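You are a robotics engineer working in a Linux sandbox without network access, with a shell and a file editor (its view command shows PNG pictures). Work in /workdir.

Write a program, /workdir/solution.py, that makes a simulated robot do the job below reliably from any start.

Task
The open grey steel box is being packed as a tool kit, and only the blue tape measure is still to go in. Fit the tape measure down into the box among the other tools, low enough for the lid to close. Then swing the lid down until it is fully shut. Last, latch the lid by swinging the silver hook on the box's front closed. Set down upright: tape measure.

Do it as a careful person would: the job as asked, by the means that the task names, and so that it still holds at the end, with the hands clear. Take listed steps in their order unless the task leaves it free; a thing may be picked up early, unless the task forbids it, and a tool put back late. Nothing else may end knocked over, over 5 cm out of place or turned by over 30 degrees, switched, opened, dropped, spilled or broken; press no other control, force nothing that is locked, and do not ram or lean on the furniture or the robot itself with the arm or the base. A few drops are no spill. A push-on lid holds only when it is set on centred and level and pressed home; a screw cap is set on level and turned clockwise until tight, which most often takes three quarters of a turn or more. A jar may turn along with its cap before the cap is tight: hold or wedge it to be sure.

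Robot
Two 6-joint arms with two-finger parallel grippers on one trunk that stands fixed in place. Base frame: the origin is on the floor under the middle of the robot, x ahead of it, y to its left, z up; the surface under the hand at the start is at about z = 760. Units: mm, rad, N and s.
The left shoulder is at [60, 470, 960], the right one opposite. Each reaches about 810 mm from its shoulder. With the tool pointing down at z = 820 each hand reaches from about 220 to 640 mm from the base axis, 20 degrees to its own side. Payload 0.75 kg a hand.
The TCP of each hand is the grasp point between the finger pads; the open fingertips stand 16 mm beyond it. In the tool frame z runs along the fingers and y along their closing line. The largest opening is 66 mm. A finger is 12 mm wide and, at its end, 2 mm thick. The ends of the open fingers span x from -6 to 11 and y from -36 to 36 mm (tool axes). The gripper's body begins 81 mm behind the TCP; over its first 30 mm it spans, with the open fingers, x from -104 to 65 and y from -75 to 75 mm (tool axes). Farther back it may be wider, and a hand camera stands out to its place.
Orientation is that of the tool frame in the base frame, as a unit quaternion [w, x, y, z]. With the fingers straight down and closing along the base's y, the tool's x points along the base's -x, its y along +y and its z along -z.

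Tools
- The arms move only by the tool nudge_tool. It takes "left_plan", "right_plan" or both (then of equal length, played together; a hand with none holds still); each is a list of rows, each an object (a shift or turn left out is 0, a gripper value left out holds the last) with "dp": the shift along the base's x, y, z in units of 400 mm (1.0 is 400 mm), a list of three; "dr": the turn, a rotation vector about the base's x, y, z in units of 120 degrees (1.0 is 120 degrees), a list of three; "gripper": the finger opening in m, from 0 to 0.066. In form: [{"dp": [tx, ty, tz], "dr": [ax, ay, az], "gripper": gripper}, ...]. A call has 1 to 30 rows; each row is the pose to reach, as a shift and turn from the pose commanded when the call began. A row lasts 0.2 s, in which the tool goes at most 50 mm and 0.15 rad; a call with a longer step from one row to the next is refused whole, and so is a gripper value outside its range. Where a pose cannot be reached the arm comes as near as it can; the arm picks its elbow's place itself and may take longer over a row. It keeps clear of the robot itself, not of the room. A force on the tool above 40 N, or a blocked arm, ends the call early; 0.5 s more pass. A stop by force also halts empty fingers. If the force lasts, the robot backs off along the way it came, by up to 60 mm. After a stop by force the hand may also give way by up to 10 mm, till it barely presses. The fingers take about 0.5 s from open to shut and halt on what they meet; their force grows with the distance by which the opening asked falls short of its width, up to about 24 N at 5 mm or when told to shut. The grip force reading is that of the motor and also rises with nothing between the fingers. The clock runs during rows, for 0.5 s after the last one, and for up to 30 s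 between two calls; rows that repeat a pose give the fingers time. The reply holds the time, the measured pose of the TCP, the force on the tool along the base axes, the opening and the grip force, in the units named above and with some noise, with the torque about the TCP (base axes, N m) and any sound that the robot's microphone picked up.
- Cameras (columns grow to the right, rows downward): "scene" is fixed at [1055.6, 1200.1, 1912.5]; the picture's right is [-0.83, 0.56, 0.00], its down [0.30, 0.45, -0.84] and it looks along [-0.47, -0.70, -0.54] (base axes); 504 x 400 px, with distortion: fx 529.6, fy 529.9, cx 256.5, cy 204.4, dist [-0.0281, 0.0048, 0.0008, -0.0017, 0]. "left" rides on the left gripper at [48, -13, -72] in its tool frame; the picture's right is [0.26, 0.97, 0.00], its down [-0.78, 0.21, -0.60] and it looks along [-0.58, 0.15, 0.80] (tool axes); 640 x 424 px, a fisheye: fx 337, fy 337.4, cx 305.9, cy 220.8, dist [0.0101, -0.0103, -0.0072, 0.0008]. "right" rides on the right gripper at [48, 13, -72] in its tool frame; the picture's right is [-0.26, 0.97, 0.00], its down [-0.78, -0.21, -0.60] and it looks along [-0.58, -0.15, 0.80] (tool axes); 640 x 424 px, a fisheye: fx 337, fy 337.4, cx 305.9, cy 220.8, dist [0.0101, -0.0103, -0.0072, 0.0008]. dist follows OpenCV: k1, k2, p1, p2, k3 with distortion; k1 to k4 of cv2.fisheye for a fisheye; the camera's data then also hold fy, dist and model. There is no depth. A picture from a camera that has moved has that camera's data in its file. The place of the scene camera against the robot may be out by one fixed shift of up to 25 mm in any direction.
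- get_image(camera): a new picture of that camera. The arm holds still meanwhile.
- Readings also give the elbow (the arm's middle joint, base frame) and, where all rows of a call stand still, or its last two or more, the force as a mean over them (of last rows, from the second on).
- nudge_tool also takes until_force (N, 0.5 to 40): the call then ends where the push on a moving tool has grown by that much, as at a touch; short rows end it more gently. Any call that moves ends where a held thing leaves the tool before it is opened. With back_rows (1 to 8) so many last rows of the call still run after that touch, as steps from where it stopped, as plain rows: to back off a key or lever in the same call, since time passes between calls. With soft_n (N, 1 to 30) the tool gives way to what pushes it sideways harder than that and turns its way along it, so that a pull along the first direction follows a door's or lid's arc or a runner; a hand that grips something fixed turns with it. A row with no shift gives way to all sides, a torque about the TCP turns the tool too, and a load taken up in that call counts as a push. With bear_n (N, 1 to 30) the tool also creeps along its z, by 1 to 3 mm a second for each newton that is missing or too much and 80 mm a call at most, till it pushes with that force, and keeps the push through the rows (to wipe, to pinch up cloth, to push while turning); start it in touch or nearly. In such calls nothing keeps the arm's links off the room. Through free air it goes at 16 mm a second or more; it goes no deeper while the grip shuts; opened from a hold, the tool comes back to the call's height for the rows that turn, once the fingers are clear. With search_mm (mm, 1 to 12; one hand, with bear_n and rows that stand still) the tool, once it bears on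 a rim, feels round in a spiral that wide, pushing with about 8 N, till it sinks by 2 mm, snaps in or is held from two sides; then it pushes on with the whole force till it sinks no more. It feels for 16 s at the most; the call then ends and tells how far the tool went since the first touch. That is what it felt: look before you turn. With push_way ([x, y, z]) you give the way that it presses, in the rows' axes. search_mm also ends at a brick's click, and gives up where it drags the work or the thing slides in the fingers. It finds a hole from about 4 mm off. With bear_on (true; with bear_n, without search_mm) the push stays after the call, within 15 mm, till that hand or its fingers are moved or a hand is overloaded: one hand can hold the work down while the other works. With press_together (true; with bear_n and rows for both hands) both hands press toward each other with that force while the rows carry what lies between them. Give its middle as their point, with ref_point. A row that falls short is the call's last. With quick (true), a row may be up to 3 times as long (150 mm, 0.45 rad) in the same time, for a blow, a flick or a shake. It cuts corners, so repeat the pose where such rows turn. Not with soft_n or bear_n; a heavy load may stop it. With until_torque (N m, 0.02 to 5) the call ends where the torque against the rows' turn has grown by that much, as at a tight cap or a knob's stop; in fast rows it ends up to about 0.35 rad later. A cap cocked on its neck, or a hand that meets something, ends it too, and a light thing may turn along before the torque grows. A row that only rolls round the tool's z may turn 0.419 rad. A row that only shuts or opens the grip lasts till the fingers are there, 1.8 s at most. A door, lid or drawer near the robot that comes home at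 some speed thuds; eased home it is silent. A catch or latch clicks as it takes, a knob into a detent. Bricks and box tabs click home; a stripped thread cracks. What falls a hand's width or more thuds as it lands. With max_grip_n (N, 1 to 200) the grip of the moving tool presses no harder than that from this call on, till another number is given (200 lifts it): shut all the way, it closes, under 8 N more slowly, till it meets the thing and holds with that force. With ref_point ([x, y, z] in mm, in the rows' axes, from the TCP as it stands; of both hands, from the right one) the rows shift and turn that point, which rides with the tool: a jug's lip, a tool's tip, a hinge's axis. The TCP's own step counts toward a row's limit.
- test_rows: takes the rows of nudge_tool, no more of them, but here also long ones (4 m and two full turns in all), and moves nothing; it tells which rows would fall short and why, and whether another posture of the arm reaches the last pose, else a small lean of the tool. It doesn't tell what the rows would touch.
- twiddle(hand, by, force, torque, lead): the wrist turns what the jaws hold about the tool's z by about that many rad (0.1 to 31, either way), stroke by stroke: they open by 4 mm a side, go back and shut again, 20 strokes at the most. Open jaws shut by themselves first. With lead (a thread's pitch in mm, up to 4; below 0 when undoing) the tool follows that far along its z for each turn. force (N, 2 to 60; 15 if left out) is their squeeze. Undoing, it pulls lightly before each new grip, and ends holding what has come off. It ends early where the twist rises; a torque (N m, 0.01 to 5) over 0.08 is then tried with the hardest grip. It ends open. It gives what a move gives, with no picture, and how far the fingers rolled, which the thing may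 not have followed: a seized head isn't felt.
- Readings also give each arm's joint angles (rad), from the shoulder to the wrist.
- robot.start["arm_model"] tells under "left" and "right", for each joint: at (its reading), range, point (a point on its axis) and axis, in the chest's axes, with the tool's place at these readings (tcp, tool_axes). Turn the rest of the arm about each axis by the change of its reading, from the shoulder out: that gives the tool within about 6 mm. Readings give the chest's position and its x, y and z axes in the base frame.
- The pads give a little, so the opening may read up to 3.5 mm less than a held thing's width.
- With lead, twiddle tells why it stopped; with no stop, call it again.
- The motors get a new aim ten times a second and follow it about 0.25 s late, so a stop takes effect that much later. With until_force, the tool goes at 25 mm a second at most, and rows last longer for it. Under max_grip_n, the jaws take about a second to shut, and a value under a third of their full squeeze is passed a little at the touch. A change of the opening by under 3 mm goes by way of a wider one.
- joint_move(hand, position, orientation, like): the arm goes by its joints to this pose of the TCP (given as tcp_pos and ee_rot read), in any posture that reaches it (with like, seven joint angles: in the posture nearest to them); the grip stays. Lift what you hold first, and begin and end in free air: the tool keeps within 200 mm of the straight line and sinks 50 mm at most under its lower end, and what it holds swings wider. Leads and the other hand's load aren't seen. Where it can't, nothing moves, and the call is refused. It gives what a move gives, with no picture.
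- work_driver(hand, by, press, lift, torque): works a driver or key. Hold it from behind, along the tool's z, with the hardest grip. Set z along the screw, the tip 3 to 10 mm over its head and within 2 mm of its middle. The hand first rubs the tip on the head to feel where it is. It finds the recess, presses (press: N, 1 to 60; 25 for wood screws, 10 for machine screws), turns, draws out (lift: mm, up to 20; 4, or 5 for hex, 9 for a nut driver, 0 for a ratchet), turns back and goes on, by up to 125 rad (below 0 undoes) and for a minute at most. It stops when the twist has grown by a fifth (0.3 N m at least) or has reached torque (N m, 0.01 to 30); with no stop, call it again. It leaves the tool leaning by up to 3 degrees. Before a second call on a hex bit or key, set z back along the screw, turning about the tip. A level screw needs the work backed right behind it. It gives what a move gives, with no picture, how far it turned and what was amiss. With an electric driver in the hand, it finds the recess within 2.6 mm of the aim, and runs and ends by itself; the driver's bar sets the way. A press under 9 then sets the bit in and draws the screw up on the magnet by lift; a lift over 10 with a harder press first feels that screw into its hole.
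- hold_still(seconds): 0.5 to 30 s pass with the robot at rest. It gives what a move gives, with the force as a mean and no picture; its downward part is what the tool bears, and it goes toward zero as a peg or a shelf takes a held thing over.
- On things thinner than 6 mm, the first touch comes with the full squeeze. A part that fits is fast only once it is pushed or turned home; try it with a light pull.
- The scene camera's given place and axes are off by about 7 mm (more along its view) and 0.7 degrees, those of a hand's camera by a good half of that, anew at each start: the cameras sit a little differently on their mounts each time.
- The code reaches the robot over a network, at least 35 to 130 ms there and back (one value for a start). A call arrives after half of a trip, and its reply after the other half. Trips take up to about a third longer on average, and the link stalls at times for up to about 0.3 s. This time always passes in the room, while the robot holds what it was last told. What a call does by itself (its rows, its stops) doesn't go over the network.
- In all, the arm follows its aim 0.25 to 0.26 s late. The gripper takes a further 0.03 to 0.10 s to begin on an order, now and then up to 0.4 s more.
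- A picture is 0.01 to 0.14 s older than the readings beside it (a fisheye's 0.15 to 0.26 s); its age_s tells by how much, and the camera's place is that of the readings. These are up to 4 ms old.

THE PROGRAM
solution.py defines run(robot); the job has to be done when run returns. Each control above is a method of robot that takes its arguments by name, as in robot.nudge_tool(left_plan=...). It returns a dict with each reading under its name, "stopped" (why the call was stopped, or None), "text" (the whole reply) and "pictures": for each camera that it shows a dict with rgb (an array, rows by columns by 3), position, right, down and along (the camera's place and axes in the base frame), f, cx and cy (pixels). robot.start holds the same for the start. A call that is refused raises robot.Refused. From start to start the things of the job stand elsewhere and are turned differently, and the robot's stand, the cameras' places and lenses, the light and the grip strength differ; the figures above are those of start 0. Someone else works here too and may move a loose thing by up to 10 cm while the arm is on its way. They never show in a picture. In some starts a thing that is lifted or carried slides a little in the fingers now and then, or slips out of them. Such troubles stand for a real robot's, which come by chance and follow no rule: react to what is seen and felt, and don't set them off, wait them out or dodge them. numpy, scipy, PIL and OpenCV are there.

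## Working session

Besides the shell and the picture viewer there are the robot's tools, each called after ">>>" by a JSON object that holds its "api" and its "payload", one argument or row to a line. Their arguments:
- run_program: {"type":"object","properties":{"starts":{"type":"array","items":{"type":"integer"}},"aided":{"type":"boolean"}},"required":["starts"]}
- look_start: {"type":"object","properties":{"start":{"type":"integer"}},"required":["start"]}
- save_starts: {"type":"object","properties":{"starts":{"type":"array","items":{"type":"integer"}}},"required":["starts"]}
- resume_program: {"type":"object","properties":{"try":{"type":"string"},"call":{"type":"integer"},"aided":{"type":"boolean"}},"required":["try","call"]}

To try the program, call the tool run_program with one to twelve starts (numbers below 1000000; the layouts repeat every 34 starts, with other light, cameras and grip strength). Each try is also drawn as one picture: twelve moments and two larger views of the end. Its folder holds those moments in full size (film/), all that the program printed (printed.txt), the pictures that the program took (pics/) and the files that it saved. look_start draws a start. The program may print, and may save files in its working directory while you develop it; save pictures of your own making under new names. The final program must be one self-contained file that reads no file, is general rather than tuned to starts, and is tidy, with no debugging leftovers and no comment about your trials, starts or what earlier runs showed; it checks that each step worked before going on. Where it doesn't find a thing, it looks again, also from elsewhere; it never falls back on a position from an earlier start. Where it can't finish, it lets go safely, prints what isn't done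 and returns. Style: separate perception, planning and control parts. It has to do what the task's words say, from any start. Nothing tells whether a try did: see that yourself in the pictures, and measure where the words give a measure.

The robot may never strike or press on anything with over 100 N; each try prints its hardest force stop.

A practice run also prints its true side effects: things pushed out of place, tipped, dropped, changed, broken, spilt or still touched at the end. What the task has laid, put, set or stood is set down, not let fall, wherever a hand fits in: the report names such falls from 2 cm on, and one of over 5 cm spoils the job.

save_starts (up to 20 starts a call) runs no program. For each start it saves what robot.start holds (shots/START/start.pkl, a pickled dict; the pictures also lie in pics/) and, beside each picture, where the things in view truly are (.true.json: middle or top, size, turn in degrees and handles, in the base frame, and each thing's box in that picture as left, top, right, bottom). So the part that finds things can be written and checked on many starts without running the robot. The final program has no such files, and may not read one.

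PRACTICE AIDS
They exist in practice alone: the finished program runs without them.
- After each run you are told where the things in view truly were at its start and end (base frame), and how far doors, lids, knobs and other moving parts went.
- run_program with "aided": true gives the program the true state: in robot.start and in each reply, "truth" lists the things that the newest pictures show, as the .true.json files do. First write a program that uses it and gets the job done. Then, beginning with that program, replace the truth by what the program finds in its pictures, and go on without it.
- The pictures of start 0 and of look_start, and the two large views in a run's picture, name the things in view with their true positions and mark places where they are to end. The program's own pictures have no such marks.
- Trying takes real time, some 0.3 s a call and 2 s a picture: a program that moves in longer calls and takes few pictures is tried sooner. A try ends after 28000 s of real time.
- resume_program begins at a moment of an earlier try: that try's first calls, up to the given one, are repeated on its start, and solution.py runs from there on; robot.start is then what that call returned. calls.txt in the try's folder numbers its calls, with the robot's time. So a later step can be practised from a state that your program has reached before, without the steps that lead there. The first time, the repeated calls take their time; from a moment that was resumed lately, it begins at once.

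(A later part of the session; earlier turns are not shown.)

View /workdir/viz/a.png

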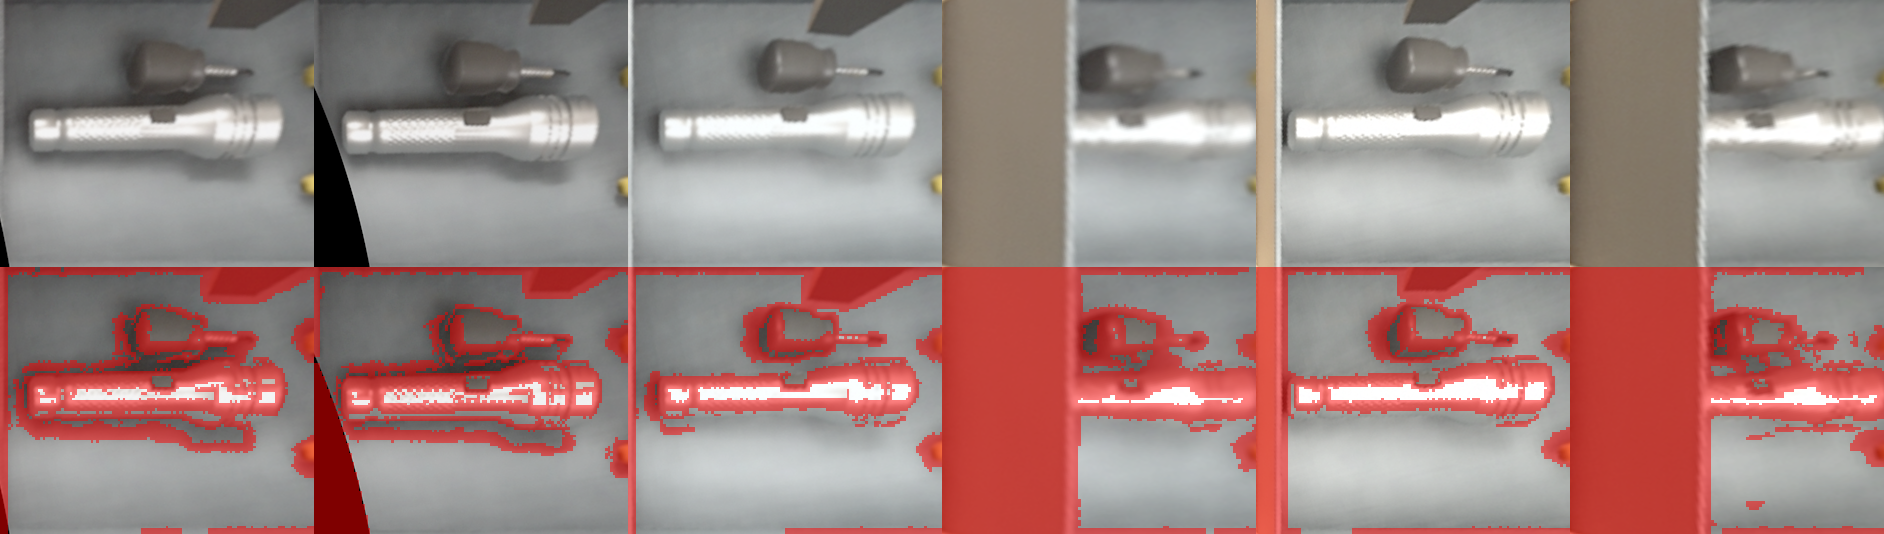

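```bash
cd /workdir; wc -l src/*.py; cat src/10_geometry.py src/20_vision.py
```

```text
  127 src/10_geometry.py
  244 src/20_vision.py
  173 src/25_models.py
  150 src/30_perception.py
  148 src/40_planning.py
  172 src/50_control.py
  315 src/60_task.py
 1329 total
from copy import copy
from itertools import groupby, product
from typing import NamedTuple

import cv2
import numpy as np
from scipy.spatial.transform import Rotation


class Trouble(Exception):
    """A step could not be done."""


class Lost(Trouble):
    """The tape measure is no longer in the fingers."""


# ----------------------------------------------------------------------------
# Geometry: poses are 4 x 4 matrices, lengths are in mm
# ----------------------------------------------------------------------------

X, Y, Z = np.eye(3)


def unit(v):
    v = np.asarray(v, float)
    return v / np.linalg.norm(v)


def turn(axis, degrees):
    return Rotation.from_rotvec(unit(axis) * np.radians(degrees)).as_matrix()


def pose(rotation=np.eye(3), position=(0, 0, 0)):
    T = np.eye(4)
    T[:3, :3] = rotation
    T[:3, 3] = position
    return T


def hinged(axis, pivot, degrees):
    """The motion that turns about an axis through a pivot."""
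    R = turn(axis, degrees)
    return pose(R, pivot - R @ pivot)


def axes(z, x_hint):
    """The rotation with this z axis whose x axis lies nearest to the hint."""
    z = unit(z)
    x = unit(x_hint - z * np.dot(x_hint, z))
    return np.column_stack([x, np.cross(z, x), z])


def inverse(T):
    return pose(T[:3, :3].T, -T[:3, :3].T @ T[:3, 3])


def place(T, points):
    return np.asarray(points, float) @ T[:3, :3].T + T[:3, 3]


def offset(T, delta):
    """T shifted by delta[:3] and turned about its origin by delta[3:], in its parent's axes."""
    return pose(Rotation.from_rotvec(delta[3:]).as_matrix() @ T[:3, :3], T[:3, 3] + delta[:3])


def difference(A, B):
    """The delta for which offset(B, delta) is A."""
    return np.r_[A[:3, 3] - B[:3, 3], Rotation.from_matrix(A[:3, :3] @ B[:3, :3].T).as_rotvec()]


def apart(A, B, lever=80):
    """How far two poses lie apart, with turns counted at this distance."""
    return float(np.linalg.norm(difference(A, B) * (1, 1, 1, lever, lever, lever)))


def shifted(T, shift):
    return pose(T[:3, :3], T[:3, 3] + shift)


def heading(T):
    """The direction of a pose's x axis in the level plane, in degrees."""
    return float(np.degrees(np.arctan2(T[1, 0], T[0, 0])))


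def levelled(T):
    return pose(turn(Z, heading(T)), T[:3, 3])


def spread(mm, degrees):
    return np.r_[np.broadcast_to(mm, 3), np.radians(np.broadcast_to(degrees, 3))].astype(float)


class Kinematics:
    """One arm's chain of six joints, from the robot's own arm model."""

    def __init__(self, model, chest):
        self.used = [k for k, (low, high) in enumerate(model["range"]) if high > low]
        self.zero = np.array(model["at"])[self.used]
        self.limits = np.array(model["range"])[self.used]
        self.points = place(chest, np.array(model["point"])[self.used])
        self.axes = np.array([chest[:3, :3] @ unit(model["axis"][k]) for k in self.used])
        self.tool = chest @ pose(axes(model["tool_axes"][2], model["tool_axes"][0]), model["tcp"])

    def forward(self, q):
        """The tool's pose, and the place and direction of each joint's axis."""
        T, points, directions = np.eye(4), [], []
        turns = Rotation.from_rotvec(self.axes * (q - self.zero)[:, None]).as_matrix()
        for point, axis, R in zip(self.points, self.axes, turns):
            points.append(place(T, point))
            directions.append(T[:3, :3] @ axis)
            T = T @ pose(R, point - R @ point)
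        return T @ self.tool, np.array(points), np.array(directions)

    def solve(self, target, q, margin=0.0):
        """Joint angles near q for a tool pose, and by about how many mm they miss it."""
        weight = np.r_[1, 1, 1, 200, 200, 200]
        for _ in range(40):
            T, points, directions = self.forward(q)
            error = difference(target, T) * weight
            if np.linalg.norm(error) < 0.02:
                break
            J = np.c_[np.cross(directions, T[:3, 3] - points), directions].T * weight[:, None]
            step = np.linalg.solve(J.T @ J + 20 * np.eye(6), J.T @ error)
            step *= min(1, 0.4 / np.abs(step).max())
            q = np.clip(q + step, self.limits[:, 0] + margin, self.limits[:, 1] - margin)
        return q, float(np.linalg.norm(error))


# ----------------------------------------------------------------------------
# Perception, tools: pictures, and wire models fitted to their edges
# ----------------------------------------------------------------------------

class View:
    """A picture, the pose of its camera, and its edges."""

    DIRECTIONS = 12

    def __init__(self, picture, camera=None):
        self.rgb = picture["rgb"]
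        self.height, self.width = self.rgb.shape[:2]
        self.camera = self.given_camera(picture) if camera is None else camera
        self.fisheye = picture["model"] == "fisheye"
        self.focal = np.array([picture["f"], picture["fy"]])
        self.centre = np.array([picture["cx"], picture["cy"]])
        self.distortion = np.array(picture["dist"], float)
        self.usable = np.ones((self.height, self.width), bool)
        self.log = cv2.GaussianBlur(np.log(self.rgb.astype(np.float32) + 25), (0, 0), 0.8)
        self.gx = cv2.Sobel(self.log, cv2.CV_32F, 1, 0, scale=1 / 8)
        self.gy = cv2.Sobel(self.log, cv2.CV_32F, 0, 1, scale=1 / 8)
        self._maps = {}

    @staticmethod
    def given_camera(picture):
        return pose(axes(picture["along"], picture["right"]), picture["position"])

    def project(self, points):
        """Pixels of base-frame points."""
        p = place(inverse(self.camera), points)
        d = self.distortion
        if self.fisheye:
            r = np.hypot(p[..., 0], p[..., 1]) + 1e-9
            t = np.arctan2(r, p[..., 2])
            xy = p[..., :2] * (t * np.polyval([*d[::-1], 1], t * t) / r)[..., None]
        else:
            x, y = p[..., 0] / p[..., 2], p[..., 1] / p[..., 2]
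            r2 = np.minimum(x * x + y * y, 2)
            k = np.polyval([d[4], d[1], d[0], 1], r2) + 2 * (d[2] * y + d[3] * x)
            xy = np.stack([x * k + d[3] * r2, y * k + d[2] * r2], -1)
        return xy * self.focal + self.centre

    def on_level(self, pixel, height):
        """The point at this height that a pixel shows."""
        undistort = cv2.fisheye.undistortPoints if self.fisheye else cv2.undistortPoints
        plain = (np.reshape(pixel, (1, 1, 2)) - self.centre) / self.focal
        ray = self.camera[:3, :3] @ np.r_[undistort(plain, np.eye(3), self.distortion).ravel(), 1]
        eye = self.camera[:3, 3]
        return eye + ray * (height - eye[2]) / min(ray[2], -1e-3)

    def sample(self, image, pixels):
        """Values of an image at pixels; zero outside it."""
        padded = np.pad(image, [(1, 1), (1, 1)] + [(0, 0)] * (image.ndim - 2))
        column = np.clip(pixels[..., 0] + 1.5, 0, self.width + 1).astype(int)
        row = np.clip(pixels[..., 1] + 1.5, 0, self.height + 1).astype(int)
        return padded[row, column]

    def outline(self, points):
        """The mask of a convex body with these corners."""
        between = np.linspace(points[:, None], points[None], 9).reshape(-1, 3)
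        pixels = self.project(between[place(inverse(self.camera), between)[:, 2] > 0])
        if len(pixels) < 3:
            return np.zeros(self.usable.shape, bool)
        hull = cv2.convexHull(np.int32(np.clip(pixels, -5000, 5000)))
        return cv2.fillConvexPoly(np.zeros(self.usable.shape, np.uint8), hull, 1) > 0

    def ignore(self, points):
        """Leave out what a convex body hides."""
        self.usable = self.usable & (cv2.dilate(np.uint8(self.outline(points)), np.ones((7, 7))) == 0)
        self._maps = {}

    @staticmethod
    def _across(gx, gy, nx, ny):
        """How much more the picture changes along a normal than square to it."""
        along = np.sqrt(((gx * nx + gy * ny) ** 2).mean(-1))
        square = np.sqrt(((gy * nx - gx * ny) ** 2).mean(-1))
        return np.maximum(along - square, 0)

    def edge_maps(self, blur):
        """For each direction of the normal: how much edge there is within `blur` pixels."""
        if blur not in self._maps:
            disc = cv2.getStructuringElement(cv2.MORPH_ELLIPSE, (2 * blur + 1,) * 2)
            maps = []
            for angle in np.arange(self.DIRECTIONS) * np.pi / self.DIRECTIONS:
                c, s = np.float32(np.cos(angle)), np.float32(np.sin(angle))
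                dx, dy = round(3 * float(s)), round(3 * float(c))
                line = cv2.line(np.zeros((7, 7), np.float32), (3 + dx, 3 - dy), (3 - dx, 3 + dy), 1)
                edge = self._across(self.gx, self.gy, c, s) ** 2
                edge = cv2.filter2D(edge / (edge + 0.02 ** 2), -1, line / line.sum())
                edge = cv2.GaussianBlur(cv2.dilate(edge, disc), (0, 0), 0.6 * blur)
                maps.append(np.pad((edge - 0.7 * cv2.blur(edge, (41, 41))) * self.usable, 1))
            self._maps[blur] = np.array(maps, np.float32)
        return self._maps[blur]

    def nearest_edges(self, pixels, normals, polarity, reach):
        """How far along each normal the best edge within reach lies, and how clear it is."""
        steps = np.arange(-reach - 1, reach + 1.01, 0.5)
        gx = gy = 0
        for aside in (-1.5, 0, 1.5):
            start = pixels + aside * normals[:, ::-1] * (-1, 1)
            line = np.float32(start[:, None] + steps[:, None] * normals[:, None])
            gx = gx + cv2.remap(self.gx, line, None, cv2.INTER_LINEAR) / 3
            gy = gy + cv2.remap(self.gy, line, None, cv2.INTER_LINEAR) / 3
        nx, ny = normals[:, 0, None, None], normals[:, 1, None, None]
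        edge = self._across(gx, gy, nx, ny) * ((gx * nx + gy * ny).sum(-1) * polarity[:, None] >= 0)
        inner = edge[:, 1:-1]
        clear = (inner >= edge[:, :-2]) * (inner > edge[:, 2:]) * inner ** 2 / (inner ** 2 + 0.012 ** 2)
        best = (clear * np.exp(-0.5 * (steps[1:-1] / (0.6 * reach)) ** 2)).argmax(1)
        rows = np.arange(len(pixels))
        a, b, c = (edge[rows, best + k] for k in range(3))
        fine = 0.25 * np.clip((a - c) / np.minimum(a - 2 * b + c, -1e-9), -1, 1)
        return steps[best + 1] + fine, clear[rows, best]


class Block(NamedTuple):
    """A cuboid: its frame and its least and greatest corner in that frame."""
    frame: np.ndarray
    low: tuple
    high: tuple

    def distance(self, points):
        p = place(inverse(self.frame), points)
        outside = np.maximum(self.low - p, p - self.high)
        return np.linalg.norm(np.maximum(outside, 0), axis=-1) + np.minimum(outside.max(-1), 0)

    def hides(self, points, eye):
        start = place(inverse(self.frame), points)
        way = place(inverse(self.frame), eye) - start
        way[np.abs(way) < 1e-9] = 1e-9
        a, b = (np.add(self.low, 0.15) - start) / way, (np.add(self.high, -0.15) - start) / way
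        enter, leave = np.minimum(a, b).max(1), np.maximum(a, b).min(1)
        return (leave > enter) & (leave > 1e-3) & (enter < 1)


class Edge(NamedTuple):
    """A straight edge; if given, its brighter side and the sides from which it does and doesn't show."""
    a: tuple
    b: tuple
    bright: tuple = (0, 0, 0)
    facing: tuple = (0, 0, 0)
    averted: tuple = (0, 0, 0)

    def moved(self, T):
        return Edge(*place(T, self[:2]), *(np.array(self[2:]) @ T[:3, :3].T))


class Fit(NamedTuple):
    pose: np.ndarray
    matched: float
    share: float


class Wireframe:
    """Points along a thing's edges, and the blocks that may hide them."""

    def __init__(self, edges, blocks=(), spacing=8, details=()):
        samples = []
        for k, (a, b, *sides) in enumerate(np.array([*edges, *details], float)):
            count = max(1, int(np.linalg.norm(b - a) / (spacing if k < len(edges) else 2)))
            samples += [(a + (b - a) * (k + 0.5) / count, unit(b - a), *sides) for k in range(count)]
        self.points, self.tangents, self.bright, self.facing, self.averted = np.array(samples).transpose(1, 0, 2)
        self.blocks = blocks

    def _facing_camera(self, view, T):
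        camera = inverse(T) @ view.camera
        sight = self.points - camera[:3, 3]
        sight /= np.linalg.norm(sight, axis=1)[:, None]
        seen = ((sight * self.facing).sum(1) <= 0) & ((sight * self.averted).sum(1) >= 0)
        seen &= (sight @ camera[:3, 2] > 0.3) & (np.abs((sight * self.tangents).sum(1)) < 0.96)
        for block in self.blocks:
            seen &= ~block.hides(self.points, camera[:3, 3])
        return np.flatnonzero(seen)

    def seen(self, view, T):
        """The points that show at this pose: places, pixels, edge normals and polarities."""
        index = self._facing_camera(view, T)
        index = index[view.sample(view.usable, view.project(place(T, self.points[index])))]
        points = place(T, self.points[index])
        pixels = view.project(points)
        along, bright = (view.project(points + way[index] @ T[:3, :3].T) - pixels
                         for way in (self.tangents, self.bright))
        normals = along[:, ::-1] * (-1, 1) / np.linalg.norm(along, axis=1)[:, None]
        return points, pixels, normals, np.sign((bright * normals).sum(1))

    def rate(self, view, guess, pivot, deltas, blur, most=160):
        """How well the edges match for each shift and turn (about the pivot) of a guess."""
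        index = self._facing_camera(view, guess)
        pixels = view.project(place(guess, self.points[index]))
        size = np.array([view.width, view.height])
        index = index[(np.abs(pixels - size / 2) < size / 2 + 30).all(1)]
        thin = len(index) // most + 1
        index = index[::thin]
        ends = place(guess, [self.points[index], self.points[index] + self.tangents[index]]) - pivot
        rates = []
        for part in np.array_split(deltas, len(deltas) // 1000 + 1):
            turns = Rotation.from_rotvec(part[:, 3:]).as_matrix().transpose(0, 2, 1)
            a, b = (view.project(end @ turns + (pivot + part[:, None, :3])) for end in ends)
            angle = np.arctan2(b[..., 0] - a[..., 0], a[..., 1] - b[..., 1])
            direction = np.round(angle / np.pi * view.DIRECTIONS).astype(int) % view.DIRECTIONS
            cell = np.clip(a + 1.5, 0, size + 1).astype(int)
            rates.append(view.edge_maps(blur)[direction, cell[..., 1], cell[..., 0]].sum(1))
        return thin * np.concatenate(rates)

    def refine(self, view, guess, pivot, delta, doubt):
        """Pull a pose onto the nearest edges by robust least squares."""
        anchor = pose(position=pivot)
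        for reach in (6, 4, 3, 2, 2, 1.5):
            T = offset(anchor, delta) @ inverse(anchor) @ guess
            points, pixels, normals, polarity = self.seen(view, T)
            if len(points) < 10:
                return -np.inf, Fit(guess, 0, 0)
            gaps, clear = view.nearest_edges(pixels, normals, polarity, reach)
            slope = np.stack([((view.project(points + axis) - pixels) * normals).sum(1) for axis in (X, Y, Z)], 1)
            J = np.c_[slope, np.cross(points - pivot - delta[:3], slope)]
            step = np.zeros(6)
            for _ in range(4):
                weight = 0.1 * clear / (1 + ((gaps - J @ step) / (0.35 * reach)) ** 2)
                step = np.linalg.solve(J.T @ (J * weight[:, None]) + np.diag(doubt ** -2),
                                       J.T @ (weight * gaps) - delta / doubt ** 2)
            delta = difference(offset(offset(anchor, delta), step), anchor)
        matched = float((clear * np.exp(-0.5 * ((gaps - J @ step) / 0.9) ** 2)).sum())
        T = offset(anchor, delta) @ inverse(anchor) @ guess
        return matched - 0.5 * ((delta / doubt) ** 2).sum(), Fit(T, matched, matched / len(points))

    def fit(self, view, guess, doubt, pivot=None, trials=5000):
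        """The pose that matches the picture best, about `doubt` from the guess at the pivot."""
        pivot = guess[:3, 3] if pivot is None else pivot
        random = np.random.default_rng(0)

        def merit(deltas, blur):
            return self.rate(view, guess, pivot, deltas, blur) - 0.5 * ((deltas / doubt) ** 2).sum(1)

        deltas = 1.1 * doubt * random.normal(size=(trials, 6))
        deltas = deltas[np.argsort(-merit(deltas, 4))[:30]]
        scale = (5000 / trials) ** 0.5
        for blur, width in ((4, 0.35), (4, 0.2), (2, 0.12), (2, 0.06)):
            near = deltas[:, None] + scale * width * doubt * random.normal(size=(len(deltas), 60, 6))
            near[:, 0] = deltas
            merits = merit(near.reshape(-1, 6), blur).reshape(len(deltas), -1)
            deltas = near[np.arange(len(deltas)), merits.argmax(1)]
        results = [self.refine(view, guess, pivot, delta, doubt) for delta in deltas[np.argsort(-merits.max(1))[:6]]]
        return max(results, key=lambda result: result[0])[1]
```

```bash
cd /workdir; cat src/25_models.py src/30_perception.py
```

```text
# ----------------------------------------------------------------------------
# Shapes of the things
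#
# The box's frame stands in the middle of its footprint, x toward the hinge and z up.
# ----------------------------------------------------------------------------

TABLE = 760
BOX_X, BOX_Y, RIM, WALL, FLOOR = 100, 195, 122, 3, 4
LID_LOW, LID_TOP, LID_OPEN = 124, 147, 105
LID_HINGE = np.array([102.0, 0, 124])
HOOK_PIVOT = np.array([-105.0, 0, 95])
HOOK_OPEN = 70
TAPE_LENGTH, TAPE_WIDTH, TAPE_HEIGHT = 72, 32, 67
FULL_OPENING = 66


def lid_frame(angle):
    return hinged(Y, LID_HINGE, angle)


def hook_frame(angle):
    return hinged(X, HOOK_PIVOT, angle)


def loop(corners):
    return [Edge(corners[k - 1], corners[k]) for k in range(len(corners))]


def rectangle(x, y, z):
    return loop([(-x, -y, z), (-x, y, z), (x, y, z), (x, -y, z)])


def uprights(x, y, low, high):
    return [Edge((a, b, low), (a, b, high)) for a in (-x, x) for b in (-y, y)]


def rim_edges(z):
    """A sheet's cut edge shows as a bright band from outside and as one edge from inside."""
    edges = []
    for outer, inner, out in zip(rectangle(BOX_X, BOX_Y, z), rectangle(BOX_X - WALL, BOX_Y - WALL, z), (-Y, -X, Y, X)):
        edges += [outer._replace(bright=-out, facing=out), inner._replace(bright=out, facing=out),
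                  outer._replace(facing=-out)]
    return edges


def tray(frame, low, high, plate):
    """Four walls between two heights, and a plate between two others."""
    x, y = BOX_X, BOX_Y
    return [Block(frame, (-x, -y, low), (WALL - x, y, high)), Block(frame, (x - WALL, -y, low), (x, y, high)),
            Block(frame, (-x, -y, low), (x, WALL - y, high)), Block(frame, (-x, y - WALL, low), (x, y, high)),
            Block(frame, (-x, -y, plate[0]), (x, y, plate[1]))]


def box_blocks(lid_angle):
    lid = lid_frame(lid_angle)
    return (tray(np.eye(4), 0, RIM, (-5, FLOOR)) + tray(lid, LID_LOW, LID_TOP, (LID_TOP - WALL, LID_TOP))
            + [Block(lid, (-117, 61, 138.7), (-BOX_X, 131, 142.5))])


def body_edges():
    label = loop([(-BOX_X, y, z) for y, z in ((55.3, 47), (166.2, 47), (166.2, 81.2), (55.3, 81.2))])
    return (rectangle(BOX_X, BOX_Y, 0) + uprights(BOX_X, BOX_Y, 0, RIM) + rim_edges(RIM) + label
            + rectangle(BOX_X - WALL, BOX_Y - WALL, FLOOR) + uprights(BOX_X - WALL, BOX_Y - WALL, FLOOR, RIM))


def lid_edges(angle):
    edges = rim_edges(LID_LOW) + rectangle(BOX_X, BOX_Y, LID_TOP) + uprights(BOX_X, BOX_Y, LID_LOW, LID_TOP)
    for z in (138.7, 142.5):
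        edges += loop([(-BOX_X, 61, z), (-117, 61, z), (-117, 131, z), (-BOX_X, 131, z)])[1:]
    return [edge.moved(lid_frame(angle)) for edge in edges]


def hook_tab(angle):
    return Block(hook_frame(angle), (-124, -13, 116), (-107.5, -8.5, 137))


def hook_edges(angle):
    plate = loop([(-107.5, y, z) for y, z in ((6, 88), (-14.5, 88), (-14, 144), (6.5, 144), (6.5, 138),
                                              (-8, 138), (-8, 101), (6, 101))])
    tab = loop([(-124, y, z) for y, z in ((-13, 116), (-13, 137), (-8.5, 137), (-8.5, 116))])
    tab += [Edge(edge.a, np.add(edge.a, 16 * X)) for edge in tab]
    return [edge.moved(hook_frame(angle)) for edge in plate + tab]


def box_model(lid_angle, hook_angle=None):
    edges, blocks = body_edges() + lid_edges(lid_angle), box_blocks(lid_angle)
    if hook_angle is None:
        return Wireframe(edges, blocks)
    return Wireframe(edges, blocks + [hook_tab(hook_angle)], details=hook_edges(hook_angle))


def finger_model(opening):
    """The fingers' edges that a hand's camera sees, in the tool frame."""
    ends = np.array([[(7.7, 0.2, 16), (-2, 0.2, 16.3)], [(7.6, 3, 16), (18.7, 25.7, -38)],
                     [(-2, 0.2, 16.3), (-10.9, 2.6, -9.1)], [(-10.9, 2.6, -9.1), (-18.3, 4.6, -30.2)],
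                     [(1.6, 2.1, -1.4), (10.3, 6.3, -45.2)], [(1.6, 2.1, -1.4), (-10.4, 5.2, -35.1)]])
    ends = ends + Y * opening / 2
    return Wireframe([Edge(*pair) for side in (1, -1) for pair in ends * (1, side, 1)], spacing=1.5)


def finger_hulls(opening):
    """The corners of each finger, in the tool frame."""
    slices = ((16, -3, 8, 0, 3), (-38, -20, 19, 4, 26), (-48, -20, 30, 4, 29), (-81, -20, 26, 0, 29))
    corners = np.array([(x, y + opening / 2, z) for z, x0, x1, y0, y1 in slices for x in (x0, x1) for y in (y0, y1)])
    return [corners, corners * (1, -1, 1)]


# The tape measure's frame stands in the middle of its foot, x toward the button's end.
TAPE_HUB = np.array([-1.4, 0, 33.5])
BUTTON_WAY = turn(Y, -49.5) @ X


def tape_profile():
    """The corners of the case's outline, and the outward normal of the side that ends at each."""
    angles = np.arange(0, 201, 10)
    radii = np.interp(angles, range(0, 201, 40), (35.5, 35.4, 32, 31.1, 31.8, 36.4))
    corners = np.array([(-35.6, 0, 3), (-32.6, 0, 0), (33.6, 0, 0), (35.6, 0, 3), (35.6, 0, 20)]
                       + [TAPE_HUB + turn(Y, -angle) @ X * radius for angle, radius in zip(angles, radii)])
    return corners, np.array([unit(np.cross(Y, b - a)) for a, b in zip(np.roll(corners, 1, 0), corners)])


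def tape_model():
    """The outline of the case as seen from any side, the blue discs on its sides and the blue button."""
    corners, normals = tape_profile()
    edges = []
    for k, (corner, normal) in enumerate(zip(corners, normals)):
        after = normals[(k + 1) % len(corners)]
        edges += [Edge(corner - 14 * Y, corner + 14 * Y, normal + after, *sides)
                  for sides in ((normal, after), (after, normal))]
        for side in (Y, -Y):
            ends = corners[k - 1] + 15 * side, corner + 15 * side
            edges += [Edge(*ends, normal, side, normal), Edge(*ends, (0, 0, 0), normal, side)]
    spokes = np.array([turn(Y, angle) @ X for angle in range(0, 360, 10)])
    for before, out in zip(np.roll(spokes, 1, 0), spokes):
        for side in (Y, -Y):
            root, face = (TAPE_HUB + 26.4 * np.array([before, out]) + depth * side for depth in (15, 18.4))
            edges += [Edge(*root, -out, side + 0.15 * out, -out), Edge(*face, facing=side, averted=out),
                      Edge(*face, facing=out + 1.5 * side, averted=side)]
    button = loop([TAPE_HUB + 37 * BUTTON_WAY + turn(BUTTON_WAY, angle) @ Y * 9 for angle in range(0, 360, 24)])
    return Wireframe(edges + [edge._replace(facing=BUTTON_WAY) for edge in button], spacing=3)


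def tape_paint():
    """Points with their normals on the tape measure's dark parts and on its blue parts."""
    dark = [(corner + y * Y, normal) for corner, normal in zip(*tape_profile()) for y in (-11, 0, 11)
            if unit(corner - TAPE_HUB) @ BUTTON_WAY < 0.88]
    blue = [(TAPE_HUB + 37 * BUTTON_WAY + turn(BUTTON_WAY, angle) @ Y * 4, BUTTON_WAY + 0.5 * Z)
            for angle in range(0, 360, 40)]
    blue += [(TAPE_HUB + turn(Y, angle) @ X * 23 + 18 * side, side)
             for angle in range(0, 360, 30) for side in (Y, -Y)]
    return np.array(dark), np.array(blue)


def lattice(low, high, spacing):
    sides = [np.linspace(a, b, int((b - a) / spacing) + 2) for a, b in zip(low, high)]
    return np.stack(np.meshgrid(*sides), -1).reshape(-1, 3)


# The rail, the camera, the housing opposite it and the wrist, in the tool frame.
PALM = np.vstack([lattice(low, high, 14) for low, high in (
    ((-22, -75, -115), (22, 75, -81)), ((22, -28, -102), (66, 28, -68)),
    ((-104, -28, -148), (-22, 28, -98)), ((-32, -32, -230), (32, 32, -115)))])


def finger_points(opening):
    """Points along the fingers' long edges, in the tool frame."""
    slices = np.reshape(finger_hulls(opening), (2, -1, 4, 3))
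    return np.linspace(slices[:, :-1], slices[:, 1:], 7).reshape(-1, 3)


TAPE_BULK = lattice((-TAPE_LENGTH / 2, -18, 0), (TAPE_LENGTH / 2, 18, TAPE_HEIGHT), 20)


# ----------------------------------------------------------------------------
# Perception, things
# ----------------------------------------------------------------------------

TAPE = tape_model()
TAPE_PAINT = tape_paint()


def calibrate_mount(picture, tool, opening):
    """Where a hand's camera truly sits on the tool, from how it sees the fingers."""
    view = View(picture)
    fit = finger_model(opening).fit(view, tool, spread(3.3, 0.25), view.camera[:3, 3], trials=2000)
    return inverse(fit.pose if fit.share > 0.5 else tool) @ view.camera


def find_box(view, lid_angle):
    """The box anywhere in front of the robot, or None."""
    model = box_model(lid_angle)
    rough = model.fit(view, pose(position=(420, 0, TABLE)), spread((90, 130, 1), (0.1, 0.1, 9)), trials=20000)
    fit = model.fit(view, rough.pose, spread((12, 12, 8), (0.5, 0.5, 2)), trials=2000)
    return levelled(fit.pose) if fit.share > 0.36 else None


def track_box(view, box, lid_angle):
    """The box's new pose if it has been moved from this one, else None."""
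    model = box_model(lid_angle)
    here = model.fit(view, box, spread((3, 3, 1), (0.1, 0.1, 1)), trials=500)
    there = model.fit(view, box, spread((50, 50, 1), (0.1, 0.1, 12)), trials=10000)
    note('track_box', here.share, there.share, difference(there.pose, box))
    return levelled(there.pose) if there.share > max(0.3, 1.3 * here.share) else None


def lid_is_shut(view, box):
    """Whether the picture matches a shut lid better than one that stands ajar or open."""
    shut, *others = (box_model(angle).fit(view, box, spread(5, 1.5), view.camera[:3, 3], trials=2000).share
                     for angle in (0, 3, 8, LID_OPEN))
    note('lid', shut, *others)
    return shut > max(0.4, *others)


def hook_angle(view, box):
    """The angle at which the hook's edges match the picture best, or None."""
    shares = {}
    for angle in range(0, HOOK_OPEN + 1, 2):
        _, pixels, normals, polarity = Wireframe(hook_edges(angle), [hook_tab(angle)], spacing=2).seen(view, box)
        if len(pixels):
            gaps, clear = view.nearest_edges(pixels, normals, polarity, 3)
            shares[angle] = np.sum(clear * np.exp(-0.5 * (gaps / 1.5) ** 2)) / (len(pixels) + 5)
    angle = max(shares, key=shares.get, default=None)
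    note('hook', angle, shares.get(angle), shares.get(0))
    return angle if shares.get(angle, 0) > 0.33 else None


def floor_room(view, box):
    """For points of the box's floor (in its frame): the distance to the nearest tool or unseen place."""
    cell = 2
    xs, ys = (np.arange(WALL - half, half - WALL + 1, cell) for half in (BOX_X, BOX_Y))
    grid = np.stack(np.broadcast_arrays(xs[:, None], ys[None], FLOOR), -1).astype(float)
    pixels = view.project(place(box, grid))
    contrast = np.sqrt((view.gx ** 2 + view.gy ** 2).mean(2))
    taken = (view.sample(contrast, pixels) > 0.03) | ~view.sample(view.usable, pixels)
    eye = place(inverse(box), view.camera[:3, 3])
    at_rim = grid + (eye - grid) * (RIM - FLOOR) / (eye[2] - FLOOR)
    taken |= (np.abs(at_rim[..., :2]) > (BOX_X - WALL - 2, BOX_Y - WALL - 2)).any(-1)
    _, patches, stats, _ = cv2.connectedComponentsWithStats(np.uint8(taken))
    taken &= stats[patches, cv2.CC_STAT_AREA] > 12
    room = cell * cv2.distanceTransform(np.uint8(~np.pad(taken, 1, constant_values=True)), cv2.DIST_L2, 5)[1:-1, 1:-1]

    def lookup(points):
        index = np.clip(np.round((points[..., :2] - grid[0, 0, :2]) / cell), 0, np.array(room.shape) - 1).astype(int)
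        return room[index[..., 0], index[..., 1]]
    return lookup


def soft_step(value, width):
    return 1 / (1 + np.exp(-np.clip(value / width, -20, 20)))


def tape_colours(view):
    """How dark and how blue each pixel is, from 0 to 1."""
    red, green, blue = view.log.transpose(2, 0, 1)
    blueness = soft_step(blue - (red + green) / 2 - 0.17, 0.04) * soft_step(0.3 - (green - red), 0.04)
    darkness = soft_step(np.log(135) - view.log.mean(2), 0.1) * (1 - blueness)
    return darkness, blueness


def colour_match(view, colours, T, shifts=np.zeros((1, 3))):
    """For each shift of a tape measure's pose: the share of its dark and of its blue parts that look so."""
    shares = []
    for image, paint in zip(colours, TAPE_PAINT):
        points = place(T, paint[:, 0])
        weight = np.maximum(paint[:, 1] @ T[:3, :3].T @ unit(view.camera[:3, 3] - T[:3, 3]) - 0.1, 0)
        pixels = view.project(points + shifts[:, None])
        weight = weight * view.sample(view.usable, pixels)
        shares.append((view.sample(image, pixels) * weight).sum(1) / (weight.sum(1) + 0.5))
    return shares


def blue_spots(view, colours, table):
    """Places on the table with a small blue patch beside something dark, the likeliest first."""
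    darkness, blueness = colours
    mask = cv2.morphologyEx(np.uint8((blueness > 0.5) & view.usable), cv2.MORPH_OPEN, np.ones((2, 2)))
    _, _, stats, centres = cv2.connectedComponentsWithStats(mask)
    spots = []
    for (*_, area), (column, row) in zip(stats[1:], centres[1:]):
        spot = view.on_level((column, row), table + 45)
        scale = view.focal[0] / np.linalg.norm(spot - view.camera[:3, 3])
        if 25 < area / scale ** 2 < 2600 and scale > 0.4 and 150 < spot[0] < 700:
            around = cv2.getRectSubPix(np.float32(darkness * view.usable), (int(60 * scale),) * 2, (column, row))
            spots.append((around.mean() * min(area / scale ** 2, 150), spot))
    chosen = []
    for _, spot in sorted(spots, key=lambda entry: -entry[0]):
        if all(np.linalg.norm(spot - other) > 25 for other in chosen):
            chosen.append(spot)
    return chosen[:6]


def fit_tape(view, colours, guess, doubt):
    """A tape measure near a guess, and how sure it is, from 0 to 1."""
    fit = TAPE.fit(view, guess, doubt, place(guess, TAPE_HUB), trials=1000)
    dark, blue = colour_match(view, colours, fit.pose)
    return fit.pose, fit.share * min(1, fit.matched / 25) * dark[0] * blue[0] ** 0.5


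def find_tape(view, table):
    """The pose of the tape measure standing at this height, or None."""
    colours = tape_colours(view)
    steps = np.arange(-36, 37, 4)
    grid = np.array([(x, y, 0, 0, 0, 0) for x in steps for y in steps], float)
    guesses = []
    for spot in blue_spots(view, colours, table):
        for yaw in range(0, 360, 15):
            guess = pose(turn(Z, yaw), (*spot[:2], table))
            dark, blue = colour_match(view, colours, guess, grid[:, :3])
            merit = dark * blue * (10 + np.maximum(TAPE.rate(view, guess, spot, grid, 2, most=80), 0))
            guesses.append((merit.max(), offset(guess, grid[merit.argmax()])))
    guesses.sort(key=lambda entry: -entry[0])
    fits = [fit_tape(view, colours, guess, spread((4, 4, 2), (1, 1, 7))) for _, guess in guesses[:4]]
    found, sureness = max(fits, key=lambda fit: fit[1], default=(None, 0))
    note('find_tape', found, sureness)
    return found if sureness > 0.22 else None


def track_tape(view, guess, doubt):
    """The tape measure where it is expected, or None."""
    found, sureness = fit_tape(view, tape_colours(view), guess, doubt)
    note('track', found, sureness)
    return found if sureness > 0.27 else None
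```

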